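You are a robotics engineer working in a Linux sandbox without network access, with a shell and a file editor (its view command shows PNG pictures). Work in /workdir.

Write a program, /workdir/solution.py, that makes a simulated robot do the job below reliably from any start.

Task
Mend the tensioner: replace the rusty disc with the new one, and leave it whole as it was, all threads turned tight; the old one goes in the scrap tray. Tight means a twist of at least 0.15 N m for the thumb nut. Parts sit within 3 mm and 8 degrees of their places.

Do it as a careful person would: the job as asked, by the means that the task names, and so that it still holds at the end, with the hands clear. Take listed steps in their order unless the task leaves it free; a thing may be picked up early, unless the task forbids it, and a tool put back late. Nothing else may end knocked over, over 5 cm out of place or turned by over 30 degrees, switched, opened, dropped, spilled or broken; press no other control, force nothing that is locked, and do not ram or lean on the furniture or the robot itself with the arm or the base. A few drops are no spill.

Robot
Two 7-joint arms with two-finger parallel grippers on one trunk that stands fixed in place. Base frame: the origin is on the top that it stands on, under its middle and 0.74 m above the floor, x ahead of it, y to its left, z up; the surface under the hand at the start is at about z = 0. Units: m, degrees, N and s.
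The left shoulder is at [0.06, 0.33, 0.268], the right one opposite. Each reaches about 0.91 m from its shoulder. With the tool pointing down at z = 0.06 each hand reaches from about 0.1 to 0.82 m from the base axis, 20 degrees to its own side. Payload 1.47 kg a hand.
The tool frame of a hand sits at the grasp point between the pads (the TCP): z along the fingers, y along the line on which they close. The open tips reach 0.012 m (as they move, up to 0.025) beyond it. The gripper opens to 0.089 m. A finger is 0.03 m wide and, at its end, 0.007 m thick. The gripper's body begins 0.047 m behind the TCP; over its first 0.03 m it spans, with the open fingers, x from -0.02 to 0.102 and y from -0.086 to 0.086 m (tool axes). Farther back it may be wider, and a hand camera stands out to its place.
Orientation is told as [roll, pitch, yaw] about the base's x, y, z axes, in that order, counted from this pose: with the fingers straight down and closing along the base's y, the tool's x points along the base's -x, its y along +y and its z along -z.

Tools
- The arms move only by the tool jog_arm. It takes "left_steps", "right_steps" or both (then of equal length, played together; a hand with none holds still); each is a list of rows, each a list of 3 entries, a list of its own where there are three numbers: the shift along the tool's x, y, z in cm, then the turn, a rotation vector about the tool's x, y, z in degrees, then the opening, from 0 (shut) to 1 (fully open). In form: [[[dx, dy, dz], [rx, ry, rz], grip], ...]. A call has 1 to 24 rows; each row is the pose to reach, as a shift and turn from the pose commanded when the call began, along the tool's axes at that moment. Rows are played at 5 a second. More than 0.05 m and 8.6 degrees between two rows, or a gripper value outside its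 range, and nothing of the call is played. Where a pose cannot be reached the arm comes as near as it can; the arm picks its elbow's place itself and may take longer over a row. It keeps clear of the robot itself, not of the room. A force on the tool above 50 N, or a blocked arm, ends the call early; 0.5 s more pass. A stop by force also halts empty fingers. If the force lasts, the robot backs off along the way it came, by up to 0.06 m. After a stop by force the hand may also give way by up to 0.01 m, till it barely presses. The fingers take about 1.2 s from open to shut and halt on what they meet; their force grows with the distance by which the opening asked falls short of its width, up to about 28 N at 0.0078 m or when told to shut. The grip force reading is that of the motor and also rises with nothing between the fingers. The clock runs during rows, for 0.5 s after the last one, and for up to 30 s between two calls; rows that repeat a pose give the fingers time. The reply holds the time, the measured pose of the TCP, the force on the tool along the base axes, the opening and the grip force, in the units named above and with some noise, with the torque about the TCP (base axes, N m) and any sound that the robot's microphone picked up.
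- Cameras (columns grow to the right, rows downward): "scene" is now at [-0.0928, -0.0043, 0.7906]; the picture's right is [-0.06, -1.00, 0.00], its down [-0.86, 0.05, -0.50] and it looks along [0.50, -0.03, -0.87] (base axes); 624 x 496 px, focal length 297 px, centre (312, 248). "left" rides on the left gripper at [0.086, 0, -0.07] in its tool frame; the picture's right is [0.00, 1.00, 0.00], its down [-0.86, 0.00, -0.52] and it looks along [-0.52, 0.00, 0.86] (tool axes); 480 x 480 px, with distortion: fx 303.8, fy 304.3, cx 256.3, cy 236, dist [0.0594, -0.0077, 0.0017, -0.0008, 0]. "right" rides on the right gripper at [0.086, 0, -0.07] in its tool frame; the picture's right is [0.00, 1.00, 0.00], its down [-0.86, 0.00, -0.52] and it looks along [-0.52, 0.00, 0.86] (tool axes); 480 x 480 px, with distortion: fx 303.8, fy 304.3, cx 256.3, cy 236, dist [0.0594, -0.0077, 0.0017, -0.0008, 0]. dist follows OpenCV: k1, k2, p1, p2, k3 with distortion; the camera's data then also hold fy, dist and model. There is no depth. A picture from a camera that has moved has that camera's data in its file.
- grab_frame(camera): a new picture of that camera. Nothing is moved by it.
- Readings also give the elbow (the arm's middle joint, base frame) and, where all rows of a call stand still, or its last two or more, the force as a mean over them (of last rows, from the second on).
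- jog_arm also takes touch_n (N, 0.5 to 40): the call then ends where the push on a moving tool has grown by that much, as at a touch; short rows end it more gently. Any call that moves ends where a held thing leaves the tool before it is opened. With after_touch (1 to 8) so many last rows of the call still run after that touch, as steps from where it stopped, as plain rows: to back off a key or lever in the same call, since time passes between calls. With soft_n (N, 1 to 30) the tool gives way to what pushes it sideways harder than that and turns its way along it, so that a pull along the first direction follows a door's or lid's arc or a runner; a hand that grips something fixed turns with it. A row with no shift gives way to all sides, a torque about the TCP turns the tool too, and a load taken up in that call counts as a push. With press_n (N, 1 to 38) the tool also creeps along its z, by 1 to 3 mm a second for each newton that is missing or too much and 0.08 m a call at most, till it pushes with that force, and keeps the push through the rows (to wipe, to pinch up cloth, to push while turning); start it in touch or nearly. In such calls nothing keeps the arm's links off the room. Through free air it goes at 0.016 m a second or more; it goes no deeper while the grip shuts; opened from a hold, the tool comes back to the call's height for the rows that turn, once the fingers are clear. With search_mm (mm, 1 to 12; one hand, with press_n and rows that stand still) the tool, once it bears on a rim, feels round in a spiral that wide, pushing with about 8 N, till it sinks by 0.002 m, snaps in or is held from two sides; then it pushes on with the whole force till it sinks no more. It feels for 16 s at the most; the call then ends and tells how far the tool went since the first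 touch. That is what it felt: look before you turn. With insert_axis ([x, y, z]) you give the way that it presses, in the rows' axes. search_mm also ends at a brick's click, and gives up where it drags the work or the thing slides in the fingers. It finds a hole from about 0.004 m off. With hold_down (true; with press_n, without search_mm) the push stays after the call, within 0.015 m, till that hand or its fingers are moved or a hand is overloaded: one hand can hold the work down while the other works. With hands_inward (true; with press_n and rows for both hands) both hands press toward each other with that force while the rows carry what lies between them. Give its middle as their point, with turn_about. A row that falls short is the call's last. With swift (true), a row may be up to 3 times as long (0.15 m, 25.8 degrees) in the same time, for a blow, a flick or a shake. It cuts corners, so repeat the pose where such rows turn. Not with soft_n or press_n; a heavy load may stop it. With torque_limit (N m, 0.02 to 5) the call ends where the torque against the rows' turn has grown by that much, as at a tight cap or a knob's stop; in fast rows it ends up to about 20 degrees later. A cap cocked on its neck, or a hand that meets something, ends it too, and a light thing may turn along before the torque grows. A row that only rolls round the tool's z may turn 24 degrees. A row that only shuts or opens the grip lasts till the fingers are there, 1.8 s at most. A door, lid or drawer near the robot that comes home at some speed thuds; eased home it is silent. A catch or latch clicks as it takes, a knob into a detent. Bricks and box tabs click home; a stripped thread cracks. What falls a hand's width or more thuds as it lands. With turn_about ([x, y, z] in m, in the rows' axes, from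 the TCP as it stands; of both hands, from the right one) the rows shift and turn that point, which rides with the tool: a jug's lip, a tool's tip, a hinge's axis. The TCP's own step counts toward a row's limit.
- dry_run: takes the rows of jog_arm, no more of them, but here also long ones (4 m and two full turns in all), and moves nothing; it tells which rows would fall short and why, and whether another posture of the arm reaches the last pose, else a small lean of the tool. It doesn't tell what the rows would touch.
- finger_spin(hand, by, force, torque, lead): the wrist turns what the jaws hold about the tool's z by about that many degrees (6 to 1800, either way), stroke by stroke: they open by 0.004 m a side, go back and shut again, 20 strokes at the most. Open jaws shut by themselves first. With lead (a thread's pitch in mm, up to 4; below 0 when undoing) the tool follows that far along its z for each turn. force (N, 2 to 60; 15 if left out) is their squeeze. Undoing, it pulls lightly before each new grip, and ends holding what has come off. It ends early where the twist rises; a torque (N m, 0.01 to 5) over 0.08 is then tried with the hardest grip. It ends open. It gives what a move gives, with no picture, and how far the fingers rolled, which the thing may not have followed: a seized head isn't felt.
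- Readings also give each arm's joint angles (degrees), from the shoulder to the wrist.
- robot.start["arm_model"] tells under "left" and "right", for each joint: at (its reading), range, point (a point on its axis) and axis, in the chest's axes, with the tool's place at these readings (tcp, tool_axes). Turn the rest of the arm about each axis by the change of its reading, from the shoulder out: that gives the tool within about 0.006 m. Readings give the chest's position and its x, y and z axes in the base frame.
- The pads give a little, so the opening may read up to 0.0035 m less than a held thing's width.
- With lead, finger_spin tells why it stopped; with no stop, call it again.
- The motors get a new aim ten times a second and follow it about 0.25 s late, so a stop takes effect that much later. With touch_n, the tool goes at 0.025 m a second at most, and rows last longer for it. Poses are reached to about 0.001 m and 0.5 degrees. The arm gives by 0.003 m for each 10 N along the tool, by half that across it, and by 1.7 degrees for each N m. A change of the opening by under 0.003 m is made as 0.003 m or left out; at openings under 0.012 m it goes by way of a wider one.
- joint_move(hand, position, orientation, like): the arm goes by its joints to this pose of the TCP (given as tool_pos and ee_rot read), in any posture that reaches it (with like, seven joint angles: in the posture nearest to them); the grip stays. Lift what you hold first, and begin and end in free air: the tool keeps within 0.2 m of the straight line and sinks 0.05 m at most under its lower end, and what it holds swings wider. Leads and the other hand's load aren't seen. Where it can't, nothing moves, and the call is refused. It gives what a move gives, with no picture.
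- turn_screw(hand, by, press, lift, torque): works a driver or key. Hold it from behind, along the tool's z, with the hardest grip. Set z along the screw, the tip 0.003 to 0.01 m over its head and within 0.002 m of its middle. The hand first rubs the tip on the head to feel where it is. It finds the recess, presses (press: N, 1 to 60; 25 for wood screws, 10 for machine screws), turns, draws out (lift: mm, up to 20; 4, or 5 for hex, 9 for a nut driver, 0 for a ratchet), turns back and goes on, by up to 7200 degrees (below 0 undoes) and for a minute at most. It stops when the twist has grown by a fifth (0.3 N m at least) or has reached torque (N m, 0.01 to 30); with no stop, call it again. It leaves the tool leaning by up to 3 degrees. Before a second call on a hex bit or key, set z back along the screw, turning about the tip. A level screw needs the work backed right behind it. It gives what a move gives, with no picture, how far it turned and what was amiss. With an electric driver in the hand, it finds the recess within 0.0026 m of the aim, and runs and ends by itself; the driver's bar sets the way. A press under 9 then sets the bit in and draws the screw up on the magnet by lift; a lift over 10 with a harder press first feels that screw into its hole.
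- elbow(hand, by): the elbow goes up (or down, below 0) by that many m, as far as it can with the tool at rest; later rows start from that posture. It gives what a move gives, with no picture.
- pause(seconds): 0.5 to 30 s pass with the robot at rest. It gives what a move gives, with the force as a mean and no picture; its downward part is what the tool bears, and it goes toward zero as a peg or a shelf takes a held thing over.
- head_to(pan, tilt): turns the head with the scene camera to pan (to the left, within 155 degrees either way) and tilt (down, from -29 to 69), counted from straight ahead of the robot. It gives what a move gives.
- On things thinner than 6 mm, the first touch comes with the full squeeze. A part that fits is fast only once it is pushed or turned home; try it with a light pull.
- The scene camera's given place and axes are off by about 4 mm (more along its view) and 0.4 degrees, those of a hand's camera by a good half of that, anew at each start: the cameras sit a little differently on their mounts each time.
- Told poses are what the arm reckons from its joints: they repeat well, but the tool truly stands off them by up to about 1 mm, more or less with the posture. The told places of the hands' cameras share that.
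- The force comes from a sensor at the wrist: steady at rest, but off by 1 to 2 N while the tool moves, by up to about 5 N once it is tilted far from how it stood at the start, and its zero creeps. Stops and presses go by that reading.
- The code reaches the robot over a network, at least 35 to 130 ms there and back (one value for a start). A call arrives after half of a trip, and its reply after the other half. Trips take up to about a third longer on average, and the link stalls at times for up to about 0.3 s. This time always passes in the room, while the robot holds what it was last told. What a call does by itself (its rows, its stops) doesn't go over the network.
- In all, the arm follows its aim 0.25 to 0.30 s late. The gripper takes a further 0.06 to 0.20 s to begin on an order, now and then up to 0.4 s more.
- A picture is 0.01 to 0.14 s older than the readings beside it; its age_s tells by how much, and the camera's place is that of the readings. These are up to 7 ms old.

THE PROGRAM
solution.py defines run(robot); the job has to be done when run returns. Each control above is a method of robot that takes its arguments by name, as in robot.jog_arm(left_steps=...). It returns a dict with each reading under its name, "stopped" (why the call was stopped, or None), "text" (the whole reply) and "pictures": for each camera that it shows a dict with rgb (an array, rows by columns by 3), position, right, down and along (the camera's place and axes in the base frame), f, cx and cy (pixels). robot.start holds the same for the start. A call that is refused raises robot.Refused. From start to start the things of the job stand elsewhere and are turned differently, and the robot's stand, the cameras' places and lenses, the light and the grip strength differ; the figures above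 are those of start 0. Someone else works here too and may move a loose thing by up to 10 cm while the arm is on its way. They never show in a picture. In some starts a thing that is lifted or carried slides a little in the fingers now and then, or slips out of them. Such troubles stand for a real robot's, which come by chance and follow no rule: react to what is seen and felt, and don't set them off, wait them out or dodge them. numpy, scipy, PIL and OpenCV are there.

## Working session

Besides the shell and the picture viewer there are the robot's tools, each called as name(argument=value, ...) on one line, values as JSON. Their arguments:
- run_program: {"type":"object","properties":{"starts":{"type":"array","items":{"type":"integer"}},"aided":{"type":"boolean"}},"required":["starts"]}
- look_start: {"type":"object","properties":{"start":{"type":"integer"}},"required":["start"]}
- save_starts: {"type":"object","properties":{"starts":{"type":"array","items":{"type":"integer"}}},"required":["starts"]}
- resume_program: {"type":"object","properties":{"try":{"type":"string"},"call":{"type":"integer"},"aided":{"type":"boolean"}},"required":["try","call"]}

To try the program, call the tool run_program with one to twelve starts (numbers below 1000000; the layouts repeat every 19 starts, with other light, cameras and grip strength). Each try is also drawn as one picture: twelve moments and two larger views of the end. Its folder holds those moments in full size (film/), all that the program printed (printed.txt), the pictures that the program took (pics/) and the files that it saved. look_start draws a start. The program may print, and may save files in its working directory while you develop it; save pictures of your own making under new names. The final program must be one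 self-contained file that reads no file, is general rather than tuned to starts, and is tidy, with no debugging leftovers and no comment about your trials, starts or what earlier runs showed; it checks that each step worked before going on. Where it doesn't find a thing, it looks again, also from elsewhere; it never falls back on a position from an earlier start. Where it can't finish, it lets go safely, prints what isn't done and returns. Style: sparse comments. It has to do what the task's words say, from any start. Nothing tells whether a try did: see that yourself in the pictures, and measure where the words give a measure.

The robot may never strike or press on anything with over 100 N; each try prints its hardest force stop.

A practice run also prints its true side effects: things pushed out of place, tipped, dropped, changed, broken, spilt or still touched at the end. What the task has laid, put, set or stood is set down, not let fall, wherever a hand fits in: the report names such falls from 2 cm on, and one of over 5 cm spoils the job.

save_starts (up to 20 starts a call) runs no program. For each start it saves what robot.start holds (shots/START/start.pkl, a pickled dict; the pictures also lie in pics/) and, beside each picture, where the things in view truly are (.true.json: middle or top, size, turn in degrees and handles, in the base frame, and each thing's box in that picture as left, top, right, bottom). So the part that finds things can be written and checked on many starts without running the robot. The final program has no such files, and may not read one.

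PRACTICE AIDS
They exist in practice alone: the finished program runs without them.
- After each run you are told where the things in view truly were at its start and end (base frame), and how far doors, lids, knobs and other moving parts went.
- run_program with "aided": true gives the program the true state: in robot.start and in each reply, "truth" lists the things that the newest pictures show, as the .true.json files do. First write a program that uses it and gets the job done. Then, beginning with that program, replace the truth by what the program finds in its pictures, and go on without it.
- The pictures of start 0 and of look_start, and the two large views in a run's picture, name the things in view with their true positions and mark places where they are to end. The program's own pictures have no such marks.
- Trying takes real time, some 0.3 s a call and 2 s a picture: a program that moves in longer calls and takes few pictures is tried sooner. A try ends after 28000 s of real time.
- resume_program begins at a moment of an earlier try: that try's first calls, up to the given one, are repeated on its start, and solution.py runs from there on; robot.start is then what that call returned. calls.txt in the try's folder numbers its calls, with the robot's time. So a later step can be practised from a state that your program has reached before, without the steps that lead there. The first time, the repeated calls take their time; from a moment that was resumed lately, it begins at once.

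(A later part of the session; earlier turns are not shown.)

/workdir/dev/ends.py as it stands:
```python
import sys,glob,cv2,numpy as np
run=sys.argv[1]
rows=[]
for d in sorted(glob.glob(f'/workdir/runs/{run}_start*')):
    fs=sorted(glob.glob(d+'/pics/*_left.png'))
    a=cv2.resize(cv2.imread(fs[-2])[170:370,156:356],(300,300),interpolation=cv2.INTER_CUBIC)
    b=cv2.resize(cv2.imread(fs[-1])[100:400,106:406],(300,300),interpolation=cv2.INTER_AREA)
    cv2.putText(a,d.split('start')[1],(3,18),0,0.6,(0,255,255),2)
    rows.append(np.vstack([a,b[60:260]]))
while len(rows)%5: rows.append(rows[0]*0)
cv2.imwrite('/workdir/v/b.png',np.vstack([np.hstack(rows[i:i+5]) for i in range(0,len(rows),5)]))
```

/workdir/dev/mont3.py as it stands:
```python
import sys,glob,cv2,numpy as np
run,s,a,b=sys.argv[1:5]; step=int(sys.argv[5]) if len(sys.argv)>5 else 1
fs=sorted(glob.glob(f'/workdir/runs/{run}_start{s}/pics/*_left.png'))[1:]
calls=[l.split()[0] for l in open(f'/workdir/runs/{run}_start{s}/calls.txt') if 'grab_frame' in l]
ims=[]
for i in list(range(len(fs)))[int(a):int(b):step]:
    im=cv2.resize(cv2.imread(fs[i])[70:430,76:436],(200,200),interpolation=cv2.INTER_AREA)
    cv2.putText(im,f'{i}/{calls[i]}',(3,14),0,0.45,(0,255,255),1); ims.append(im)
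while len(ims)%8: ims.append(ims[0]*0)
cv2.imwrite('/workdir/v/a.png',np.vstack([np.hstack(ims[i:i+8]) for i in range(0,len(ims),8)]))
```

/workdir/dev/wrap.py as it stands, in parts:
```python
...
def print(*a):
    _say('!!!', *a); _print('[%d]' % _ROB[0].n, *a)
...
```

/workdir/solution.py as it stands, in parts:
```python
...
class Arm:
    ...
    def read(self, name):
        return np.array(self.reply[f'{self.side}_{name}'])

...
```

run_program(starts=[3001,3002,3003,3004,3005,3006,3007,3008,3009,3010], aided=false)

```text
start 3001: the program ran to its end; ended at 442 s after 259 calls; force stops 0; side effects: none; picture: runs/059_start3001/film.png
truly, at the start (base frame, m): tensioner block middle [0.215, 0.118, 0.048], turned -68.0 degrees; new disc middle [0.429, -0.053, 0.019], turned -92.0 degrees; number ring middle [0.215, 0.118, 0.082], turned -67.0 degrees; thumb nut middle [0.215, 0.118, 0.093], turned -68.0 degrees; scrap tray top [0.298, -0.033, 0.004], turned -90.0 degrees; spare disc holder middle [0.429, -0.053, 0.013], turned -92.0 degrees; scrap tray middle [0.298, -0.033, 0.009], turned -90.0 degrees; tensioner leaflet middle [0.626, 0.128, 0.133], turned -88.0 degrees; parts board middle [0.358, 0.257, 0.013], turned 0.0 degrees; short frame clamp middle [0.438, 0.412, 0.007], turned -102.0 degrees; long frame clamp middle [0.298, 0.412, 0.007], turned -2.0 degrees; patchwork strip middle [0.453, 0.587, 0.027], turned -90.0 degrees; border frame middle [0.313, 0.587, 0.018], turned -90.0 degrees
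truly, at the end (base frame, m): tensioner block middle [0.215, 0.118, 0.048], turned -68.0 degrees; number ring middle [0.216, 0.118, 0.082], turned -68.0 degrees; thumb nut middle [0.215, 0.118, 0.093], turned -175.0 degrees; rusty disc middle [0.297, -0.036, 0.007], turned -77.0 degrees; scrap tray top [0.298, -0.033, 0.004], turned -90.0 degrees; scrap tray middle [0.298, -0.033, 0.009], turned -90.0 degrees; spare disc holder middle [0.429, -0.053, 0.013], turned -92.0 degrees; tensioner leaflet middle [0.626, 0.128, 0.133], turned -88.0 degrees; parts board middle [0.358, 0.257, 0.013], turned 0.0 degrees

start 3002: the program ran to its end; ended at 425 s after 249 calls; force stops 0; side effects: none; picture: runs/059_start3002/film.png
truly, at the start (base frame, m): tensioner block middle [0.32, 0.036, 0.048], turned -100.0 degrees; new disc middle [0.422, -0.098, 0.019], turned -79.0 degrees; spring cup middle [0.32, 0.036, 0.059], turned -100.0 degrees; tension spring middle [0.32, 0.036, 0.068], turned -100.0 degrees; number ring middle [0.32, 0.036, 0.082], turned -100.0 degrees; thumb nut middle [0.32, 0.036, 0.093], turned -100.0 degrees; rusty disc middle [0.32, 0.036, 0.053], turned -100.0 degrees; scrap tray top [0.298, -0.133, 0.004], turned -90.0 degrees; short frame clamp middle [0.438, 0.312, 0.007], turned -102.0 degrees; parts board middle [0.358, 0.157, 0.013], turned 0.0 degrees; long frame clamp middle [0.298, 0.312, 0.007], turned -2.0 degrees; tensioner leaflet middle [0.586, -0.079, 0.133], turned -90.0 degrees; spare disc holder middle [0.422, -0.098, 0.013], turned -79.0 degrees; scrap tray middle [0.298, -0.133, 0.009], turned -90.0 degrees; patchwork strip middle [0.453, 0.487, 0.027], turned -90.0 degrees; border frame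 middle [0.313, 0.487, 0.018], turned -90.0 degrees
truly, at the end (base frame, m): tensioner block middle [0.32, 0.036, 0.048], turned -100.0 degrees; new disc middle [0.321, 0.036, 0.052], turned -84.0 degrees; spring cup middle [0.32, 0.036, 0.059], turned -90.0 degrees; tension spring middle [0.321, 0.036, 0.068], turned -98.0 degrees; number ring middle [0.32, 0.036, 0.082], turned -100.0 degrees; thumb nut middle [0.32, 0.036, 0.093], turned 145.0 degrees; rusty disc middle [0.297, -0.132, 0.007], turned -110.0 degrees; scrap tray top [0.298, -0.133, 0.004], turned -90.0 degrees; parts board middle [0.358, 0.157, 0.013], turned 0.0 degrees; spare disc holder middle [0.422, -0.098, 0.013], turned -79.0 degrees; scrap tray middle [0.298, -0.133, 0.009], turned -90.0 degrees; tensioner leaflet middle [0.586, -0.079, 0.133], turned -90.0 degrees; long frame clamp middle [0.298, 0.312, 0.007], turned -2.0 degrees; short frame clamp middle [0.438, 0.312, 0.007], turned -102.0 degrees

start 3003: the program ran to its end; ended at 447 s after 258 calls; force stops 0; side effects: none; picture: runs/059_start3003/film.png
truly, at the start (base frame, m): tensioner block middle [0.179, 0.044, 0.048], turned -75.0 degrees; new disc middle [0.316, 0.081, 0.019], turned -63.0 degrees; number ring middle [0.179, 0.044, 0.082], turned -75.0 degrees; thumb nut middle [0.179, 0.044, 0.093], turned -75.0 degrees; rusty disc middle [0.179, 0.044, 0.053], turned -75.0 degrees; scrap tray top [0.298, -0.033, 0.004], turned -90.0 degrees; scrap tray middle [0.298, -0.033, 0.009], turned -90.0 degrees; parts board middle [0.358, 0.257, 0.013], turned 0.0 degrees; tensioner leaflet middle [0.599, 0.138, 0.133], turned -86.0 degrees; spare disc holder middle [0.316, 0.081, 0.013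], turned -63.0 degrees; short frame clamp middle [0.438, 0.412, 0.007], turned -102.0 degrees; long frame clamp middle [0.298, 0.412, 0.007], turned -2.0 degrees
truly, at the end (base frame, m): tensioner block middle [0.179, 0.044, 0.048], turned -75.0 degrees; new disc middle [0.179, 0.044, 0.052], turned -61.0 degrees; spring cup middle [0.179, 0.044, 0.059], turned -76.0 degrees; number ring middle [0.178, 0.044, 0.082], turned -76.0 degrees; thumb nut middle [0.179, 0.044, 0.093], turned 169.0 degrees; rusty disc middle [0.302, -0.033, 0.007], turned -86.0 degrees; scrap tray top [0.298, -0.033, 0.004], turned -90.0 degrees; spare disc holder middle [0.316, 0.08, 0.013], turned -63.0 degrees; scrap tray middle [0.298, -0.033, 0.009], turned -90.0 degrees; tensioner leaflet middle [0.599, 0.138, 0.133], turned -86.0 degrees; parts board middle [0.358, 0.257, 0.013], turned 0.0 degrees

start 3004: the program ran to its end; ended at 460 s after 256 calls; force stops 0; side effects: none; picture: runs/059_start3004/film.png
truly, at the start (base frame, m): tensioner block middle [0.396, 0.058, 0.048], turned -61.0 degrees; new disc middle [0.447, -0.103, 0.019], turned -93.0 degrees; spring cup middle [0.395, 0.058, 0.059], turned -61.0 degrees; number ring middle [0.395, 0.058, 0.082], turned -61.0 degrees; thumb nut middle [0.396, 0.058, 0.093], turned -61.0 degrees; rusty disc middle [0.395, 0.058, 0.053], turned -61.0 degrees; scrap tray top [0.298, -0.083, 0.004], turned -90.0 degrees; scrap tray middle [0.298, -0.083, 0.009], turned -90.0 degrees; spare disc holder middle [0.447, -0.103, 0.013], turned -93.0 degrees; parts board middle [0.358, 0.207, 0.013], turned 0.0 degrees; long frame clamp middle [0.298, 0.362, 0.007], turned -2.0 degrees; tensioner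 leaflet middle [0.618, 0.008, 0.133], turned -87.0 degrees; short frame clamp middle [0.438, 0.362, 0.007], turned -102.0 degrees
truly, at the end (base frame, m): tensioner block middle [0.395, 0.058, 0.048], turned -61.0 degrees; number ring middle [0.395, 0.058, 0.082], turned -62.0 degrees; thumb nut middle [0.395, 0.058, 0.093], turned -162.0 degrees; rusty disc middle [0.296, -0.08, 0.007], turned -68.0 degrees; scrap tray top [0.298, -0.083, 0.004], turned -90.0 degrees; scrap tray middle [0.298, -0.083, 0.009], turned -90.0 degrees; spare disc holder middle [0.447, -0.103, 0.013], turned -93.0 degrees; tensioner leaflet middle [0.618, 0.008, 0.133], turned -87.0 degrees; parts board middle [0.358, 0.207, 0.013], turned 0.0 degrees

start 3005: the program ran to its end; ended at 458 s after 257 calls; force stops 0; side effects: none; picture: runs/059_start3005/film.png
truly, at the start (base frame, m): tensioner block middle [0.328, 0.053, 0.048], turned -122.0 degrees; new disc middle [0.368, -0.12, 0.019], turned -80.0 degrees; spring cup middle [0.328, 0.053, 0.059], turned -122.0 degrees; tension spring middle [0.328, 0.053, 0.068], turned -122.0 degrees; number ring middle [0.328, 0.053, 0.082], turned -122.0 degrees; thumb nut middle [0.328, 0.053, 0.093], turned -122.0 degrees; rusty disc middle [0.328, 0.053, 0.053], turned -122.0 degrees; scrap tray top [0.248, -0.083, 0.004], turned -90.0 degrees; tensioner leaflet middle [0.566, -0.018, 0.133], turned -87.0 degrees; spare disc holder middle [0.368, -0.12, 0.013], turned -80.0 degrees; parts board middle [0.308, 0.207, 0.013], turned 0.0 degrees; scrap tray middle [0.248, -0.083, 0.009], turned -90.0 degrees; short frame clamp middle [0.388, 0.362, 0.007], turned -102.0 degrees; long frame clamp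 middle [0.248, 0.362, 0.007], turned -2.0 degrees
truly, at the end (base frame, m): tensioner block middle [0.327, 0.053, 0.048], turned -123.0 degrees; new disc middle [0.327, 0.053, 0.052], turned -101.0 degrees; spring cup middle [0.328, 0.053, 0.059], turned -122.0 degrees; tension spring middle [0.328, 0.053, 0.068], turned -122.0 degrees; number ring middle [0.327, 0.053, 0.082], turned -123.0 degrees; thumb nut middle [0.327, 0.053, 0.093], turned 145.0 degrees; rusty disc middle [0.248, -0.086, 0.007], turned -132.0 degrees; scrap tray top [0.248, -0.083, 0.004], turned -90.0 degrees; tensioner leaflet middle [0.566, -0.018, 0.133], turned -87.0 degrees; scrap tray middle [0.248, -0.083, 0.009], turned -90.0 degrees; spare disc holder middle [0.368, -0.12, 0.013], turned -80.0 degrees; parts board middle [0.308, 0.207, 0.013], turned 0.0 degrees

start 3006: the program ran to its end; ended at 428 s after 251 calls; force stops 0; side effects: none; picture: runs/059_start3006/film.png
truly, at the start (base frame, m): tensioner block middle [0.344, 0.1, 0.048], turned -120.0 degrees; new disc middle [0.404, -0.091, 0.019], turned -56.0 degrees; spring cup middle [0.344, 0.1, 0.059], turned -120.0 degrees; number ring middle [0.344, 0.1, 0.082], turned -120.0 degrees; thumb nut middle [0.344, 0.1, 0.093], turned -120.0 degrees; rusty disc middle [0.344, 0.1, 0.053], turned -120.0 degrees; scrap tray top [0.298, -0.033, 0.004], turned -90.0 degrees; spare disc holder middle [0.404, -0.091, 0.013], turned -56.0 degrees; parts board middle [0.358, 0.257, 0.013], turned 0.0 degrees; scrap tray middle [0.298, -0.033, 0.009], turned -90.0 degrees; tensioner leaflet middle [0.622, 0.14, 0.133], turned -90.0 degrees; short frame clamp middle [0.438, 0.412, 0.007],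 turned -102.0 degrees; long frame clamp middle [0.298, 0.412, 0.007], turned -2.0 degrees
truly, at the end (base frame, m): tensioner block middle [0.344, 0.1, 0.048], turned -120.0 degrees; new disc middle [0.344, 0.1, 0.052], turned -55.0 degrees; spring cup middle [0.343, 0.1, 0.059], turned -120.0 degrees; tension spring middle [0.343, 0.1, 0.068], turned -120.0 degrees; number ring middle [0.343, 0.1, 0.082], turned -120.0 degrees; thumb nut middle [0.344, 0.1, 0.093], turned -137.0 degrees; rusty disc middle [0.298, -0.034, 0.007], turned -130.0 degrees; scrap tray top [0.298, -0.033, 0.004], turned -90.0 degrees; scrap tray middle [0.298, -0.033, 0.009], turned -90.0 degrees; spare disc holder middle [0.404, -0.091, 0.013], turned -56.0 degrees; tensioner leaflet middle [0.622, 0.14, 0.133], turned -90.0 degrees; parts board middle [0.358, 0.257, 0.013], turned 0.0 degrees

start 3007: the program ran to its end; ended at 451 s after 256 calls; force stops 0; side effects: none; picture: runs/059_start3007/film.png
truly, at the start (base frame, m): tensioner block middle [0.313, 0.057, 0.048], turned -93.0 degrees; new disc middle [0.358, -0.127, 0.019], turned -84.0 degrees; spring cup middle [0.313, 0.057, 0.059], turned -93.0 degrees; number ring middle [0.313, 0.057, 0.082], turned -93.0 degrees; thumb nut middle [0.313, 0.057, 0.093], turned -93.0 degrees; rusty disc middle [0.313, 0.057, 0.053], turned -93.0 degrees; scrap tray top [0.248, -0.083, 0.004], turned -90.0 degrees; tensioner leaflet middle [0.55, 0.059, 0.133], turned -91.0 degrees; spare disc holder middle [0.358, -0.127, 0.013], turned -84.0 degrees; parts board middle [0.308, 0.207, 0.013], turned 0.0 degrees; scrap tray middle [0.248, -0.083, 0.009], turned -90.0 degrees; short frame clamp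 middle [0.388, 0.362, 0.007], turned -102.0 degrees; long frame clamp middle [0.248, 0.362, 0.007], turned -2.0 degrees
truly, at the end (base frame, m): tensioner block middle [0.313, 0.057, 0.048], turned -93.0 degrees; new disc middle [0.314, 0.057, 0.052], turned -85.0 degrees; spring cup middle [0.314, 0.057, 0.059], turned -93.0 degrees; tension spring middle [0.314, 0.057, 0.068], turned -92.0 degrees; number ring middle [0.314, 0.057, 0.082], turned -93.0 degrees; thumb nut middle [0.313, 0.057, 0.093], turned 176.0 degrees; rusty disc middle [0.248, -0.083, 0.007], turned -103.0 degrees; scrap tray top [0.248, -0.083, 0.004], turned -90.0 degrees; tensioner leaflet middle [0.55, 0.059, 0.133], turned -91.0 degrees; scrap tray middle [0.248, -0.083, 0.009], turned -90.0 degrees; spare disc holder middle [0.358, -0.127, 0.013], turned -84.0 degrees; parts board middle [0.308, 0.207, 0.013], turned 0.0 degrees

start 3008: the program ran to its end; ended at 482 s after 286 calls; force stops 0; side effects: none; picture: runs/059_start3008/film.png
truly, at the start (base frame, m): tensioner block middle [0.303, 0.065, 0.048], turned -112.0 degrees; new disc middle [0.365, -0.103, 0.019], turned -127.0 degrees; spring cup middle [0.303, 0.065, 0.059], turned -112.0 degrees; number ring middle [0.303, 0.065, 0.082], turned -112.0 degrees; thumb nut middle [0.303, 0.065, 0.093], turned -112.0 degrees; rusty disc middle [0.303, 0.065, 0.053], turned -112.0 degrees; scrap tray top [0.248, -0.083, 0.004], turned -90.0 degrees; parts board middle [0.308, 0.207, 0.013], turned 0.0 degrees; short frame clamp middle [0.388, 0.362, 0.007], turned -102.0 degrees; tensioner leaflet middle [0.569, -0.027, 0.133], turned -92.0 degrees; spare disc holder middle [0.365, -0.103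, 0.013], turned -127.0 degrees; long frame clamp middle [0.248, 0.362, 0.007], turned -2.0 degrees; scrap tray middle [0.248, -0.083, 0.009], turned -90.0 degrees; patchwork strip middle [0.403, 0.537, 0.027], turned -90.0 degrees; border frame middle [0.263, 0.537, 0.018], turned -90.0 degrees
truly, at the end (base frame, m): tensioner block middle [0.303, 0.065, 0.048], turned -112.0 degrees; new disc middle [0.302, 0.065, 0.052], turned -127.0 degrees; spring cup middle [0.303, 0.064, 0.059], turned -112.0 degrees; tension spring middle [0.303, 0.064, 0.068], turned -113.0 degrees; number ring middle [0.303, 0.065, 0.082], turned -112.0 degrees; thumb nut middle [0.303, 0.065, 0.093], turned 145.0 degrees; rusty disc middle [0.247, -0.083, 0.007], turned -174.0 degrees; scrap tray top [0.248, -0.083, 0.004], turned -90.0 degrees; tensioner leaflet middle [0.569, -0.027, 0.133], turned -92.0 degrees; spare disc holder middle [0.365, -0.103, 0.013], turned -127.0 degrees; scrap tray middle [0.248, -0.083, 0.009], turned -90.0 degrees; parts board middle [0.308, 0.207, 0.013], turned 0.0 degrees

start 3009: the program ran to its end; ended at 454 s after 252 calls; force stops 0; side effects: none; picture: runs/059_start3009/film.png
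truly, at the start (base frame, m): tensioner block middle [0.313, 0.128, 0.048], turned -56.0 degrees; new disc middle [0.387, -0.003, 0.019], turned -112.0 degrees; spring cup middle [0.313, 0.128, 0.059], turned -56.0 degrees; tension spring middle [0.313, 0.128, 0.068], turned -56.0 degrees; number ring middle [0.313, 0.128, 0.082], turned -56.0 degrees; thumb nut middle [0.313, 0.128, 0.093], turned -56.0 degrees; rusty disc middle [0.313, 0.128, 0.053], turned -56.0 degrees; scrap tray top [0.248, -0.033, 0.004], turned -90.0 degrees; spare disc holder middle [0.387, -0.003, 0.013], turned -112.0 degrees; tensioner leaflet middle [0.569, 0.118, 0.133], turned -90.0 degrees; scrap tray middle [0.248, -0.033, 0.009], turned -90.0 degrees; short frame clamp middle [0.388, 0.412, 0.007], turned -102.0 degrees; long frame clamp middle [0.248, 0.412, 0.007], turned -2.0 degrees; parts board middle [0.308, 0.257, 0.013], turned 0.0 degrees; patchwork strip middle [0.403, 0.587, 0.027], turned -90.0 degrees; border frame middle [0.263, 0.587, 0.018], turned -90.0 degrees
truly, at the end (base frame, m): tensioner block middle [0.313, 0.128, 0.048], turned -56.0 degrees; new disc middle [0.313, 0.127, 0.052], turned -114.0 degrees; spring cup middle [0.313, 0.128, 0.059], turned -56.0 degrees; tension spring middle [0.313, 0.128, 0.068], turned -56.0 degrees; number ring middle [0.313, 0.127, 0.082], turned -56.0 degrees; thumb nut middle [0.313, 0.128, 0.093], turned -160.0 degrees; rusty disc middle [0.25, -0.034, 0.007], turned -65.0 degrees; scrap tray top [0.248, -0.033, 0.004], turned -90.0 degrees; spare disc holder middle [0.387, -0.003, 0.013], turned -112.0 degrees; scrap tray middle [0.248, -0.033, 0.009], turned -90.0 degrees; tensioner leaflet middle [0.569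, 0.118, 0.133], turned -90.0 degrees; parts board middle [0.308, 0.257, 0.013], turned 0.0 degrees

start 3010: the program ran to its end; ended at 490 s after 279 calls; force stops 0; side effects: none; picture: runs/059_start3010/film.png
truly, at the start (base frame, m): tensioner block middle [0.315, 0.077, 0.048], turned -125.0 degrees; new disc middle [0.332, -0.051, 0.019], turned -74.0 degrees; number ring middle [0.315, 0.077, 0.082], turned -125.0 degrees; thumb nut middle [0.315, 0.077, 0.093], turned -125.0 degrees; scrap tray top [0.198, -0.083, 0.004], turned -90.0 degrees; tensioner leaflet middle [0.519, 0.043, 0.133], turned -88.0 degrees; spare disc holder middle [0.332, -0.051, 0.013], turned -74.0 degrees; short frame clamp middle [0.338, 0.362, 0.007], turned -102.0 degrees; scrap tray middle [0.198, -0.083, 0.009], turned -90.0 degrees; patchwork strip middle [0.353, 0.537, 0.027], turned -90.0 degrees; parts board middle [0.258, 0.207, 0.013], turned 0.0 degrees; long frame clamp middle [0.198, 0.362, 0.007], turned -2.0 degrees; border frame middle [0.213, 0.537, 0.018], turned -90.0 degrees
truly, at the end (base frame, m): tensioner block middle [0.316, 0.077, 0.048], turned -120.0 degrees; new disc middle [0.316, 0.078, 0.052], turned -74.0 degrees; spring cup middle [0.316, 0.078, 0.059], turned -119.0 degrees; number ring middle [0.315, 0.078, 0.082], turned -120.0 degrees; thumb nut middle [0.316, 0.077, 0.093], turned 146.0 degrees; rusty disc middle [0.201, -0.082, 0.007], turned -129.0 degrees; scrap tray top [0.198, -0.083, 0.004], turned -90.0 degrees; tensioner leaflet middle [0.519, 0.043, 0.133], turned -88.0 degrees; spare disc holder middle [0.332, -0.051, 0.013], turned -74.0 degrees; scrap tray middle [0.198, -0.083, 0.009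], turned -90.0 degrees; parts board middle [0.258, 0.207, 0.013], turned 0.0 degrees
```

```bash
cd /workdir && md5sum solution.py runs/059_start3010/solution.py && for d in runs/059_start*; do echo -n "${d: -4}:$(wc -c < $d/printed.txt)/$(ls $d/pics | wc -l) "; done; echo; python3 dev/ends.py 059; for s in 3008 3010; do python3 dev/mont3.py 059 $s 11 60 1; cp v/a.png v/m$s.png; done; python3 - <<'P'
import cv2,numpy as np
ims=[cv2.resize(cv2.imread(f'/workdir/v/m{s}.png'),None,fx=0.7,fy=0.7,interpolation=cv2.INTER_AREA) for s in (3008,3010)]
cv2.imwrite('/workdir/v/c0.png',np.vstack([ims[0],np.full((12,ims[0].shape[1],3),255,np.uint8),ims[1]]))
cv2.imwrite('/workdir/v/b.png',cv2.resize(cv2.imread('/workdir/v/b.png'),None,fx=0.75,fy=0.75,interpolation=cv2.INTER_AREA))
P
```

```text
efc478003f6c0c6a4c95674ddaf0a0e8  solution.py
efc478003f6c0c6a4c95674ddaf0a0e8  runs/059_start3010/solution.py
3001:0/88 3002:0/86 3003:0/88 3004:0/88 3005:0/88 3006:0/86 3007:0/86 3008:0/100 3009:0/86 3010:0/88 
```

View /workdir/v/b.png

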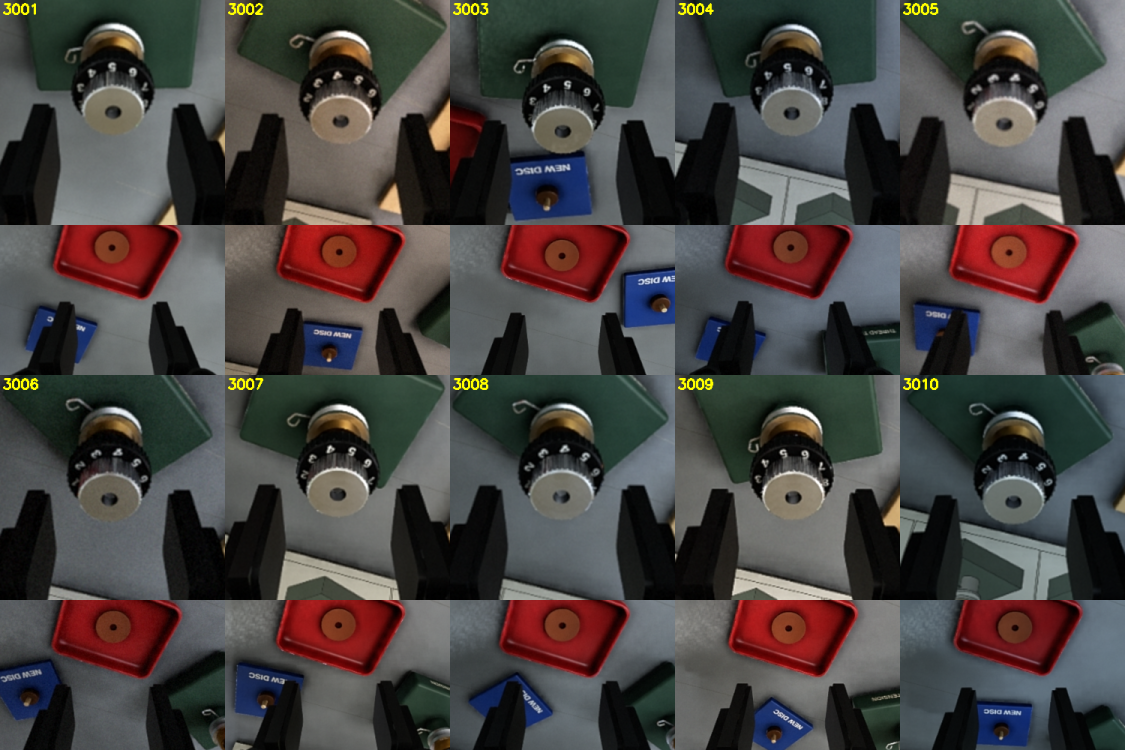

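View /workdir/v/c0.png

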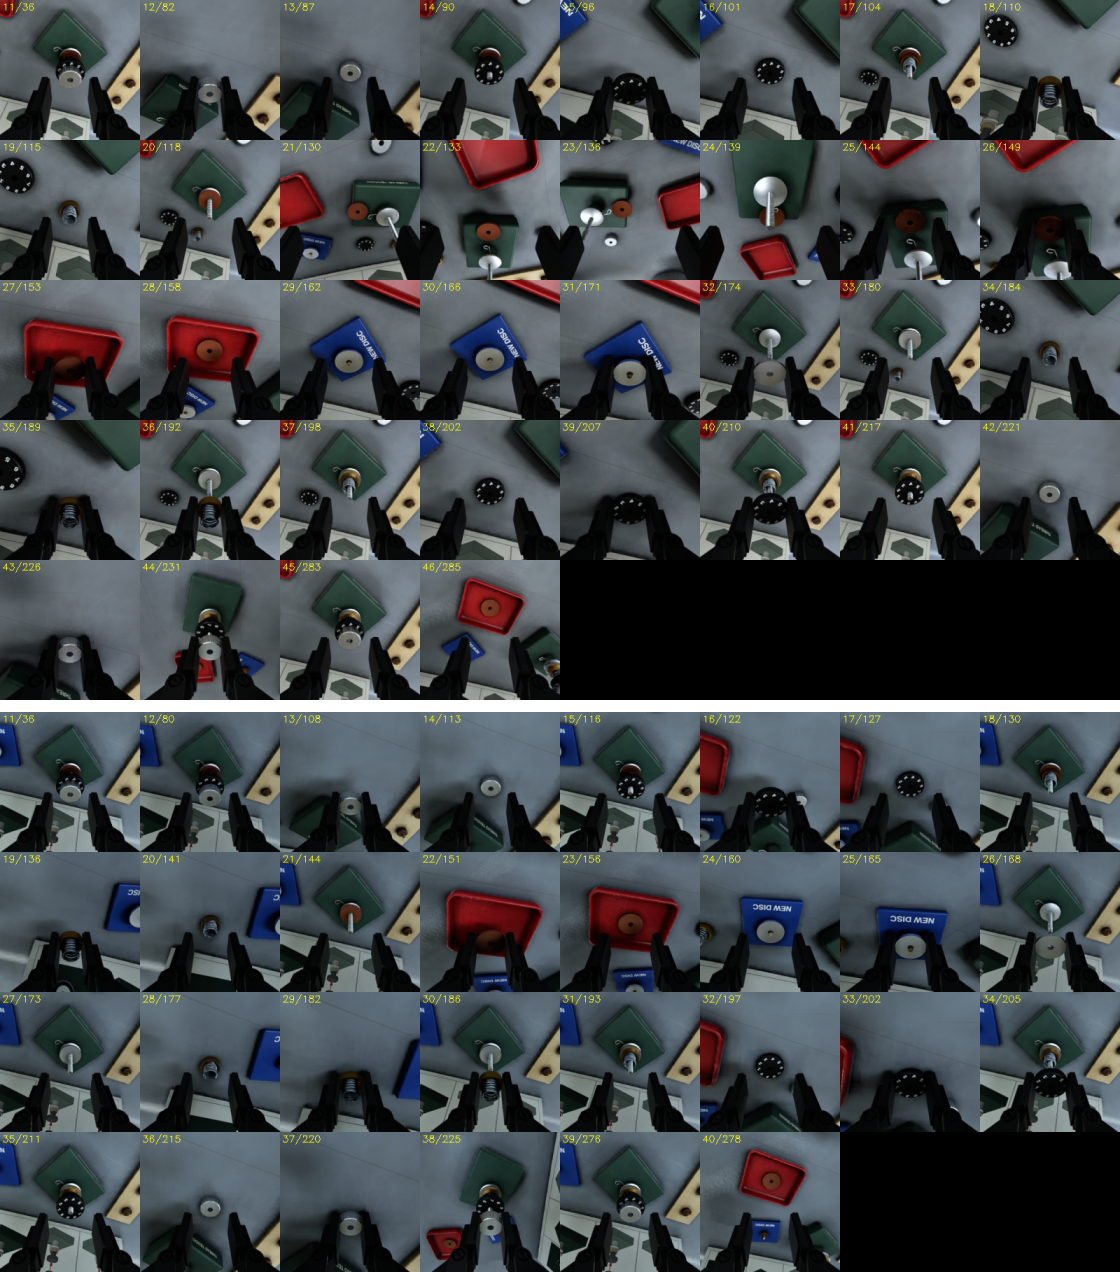

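```bash
cd /workdir && cmp solution.py runs/059_start3001/solution.py && echo "same file as the last tries" && python3 -c "
import ast;ast.parse(open('solution.py').read());print('parses')" && echo "long lines: $(awk 'length>120' solution.py | wc -l)" && echo "leftovers: $(grep -c 'truth\|open(\|imwrite\|pickle\|experiment' solution.py)" && grep -n "print(" solution.py | cut -c1-80 && grep -o "#.*" solution.py
```

```text
same file as the last tries
parses
long lines: 0
leftovers: 0
1563:        print('Not done:', '; '.join(job.undone()) + '.', *[f'Last trouble:
# the spring may hide the rest
# part: (middle, axis)
# The leaflet is the one wide thing beyond the block; it leans back.
# N m, with a margin over the 0.15 asked for
# the held part's foot in the tool frame
# Looking
# a picture is older than its readings
# the part may stand on the block
# Moving
# A part is carried no higher than it has to be.
# Taking and leaving parts
# A part that has slid down the fingers seems shifted along the tool's x.
# upside down, it slides past the thread
# it spins freely
# The job
# hemmed in by the other arm
```

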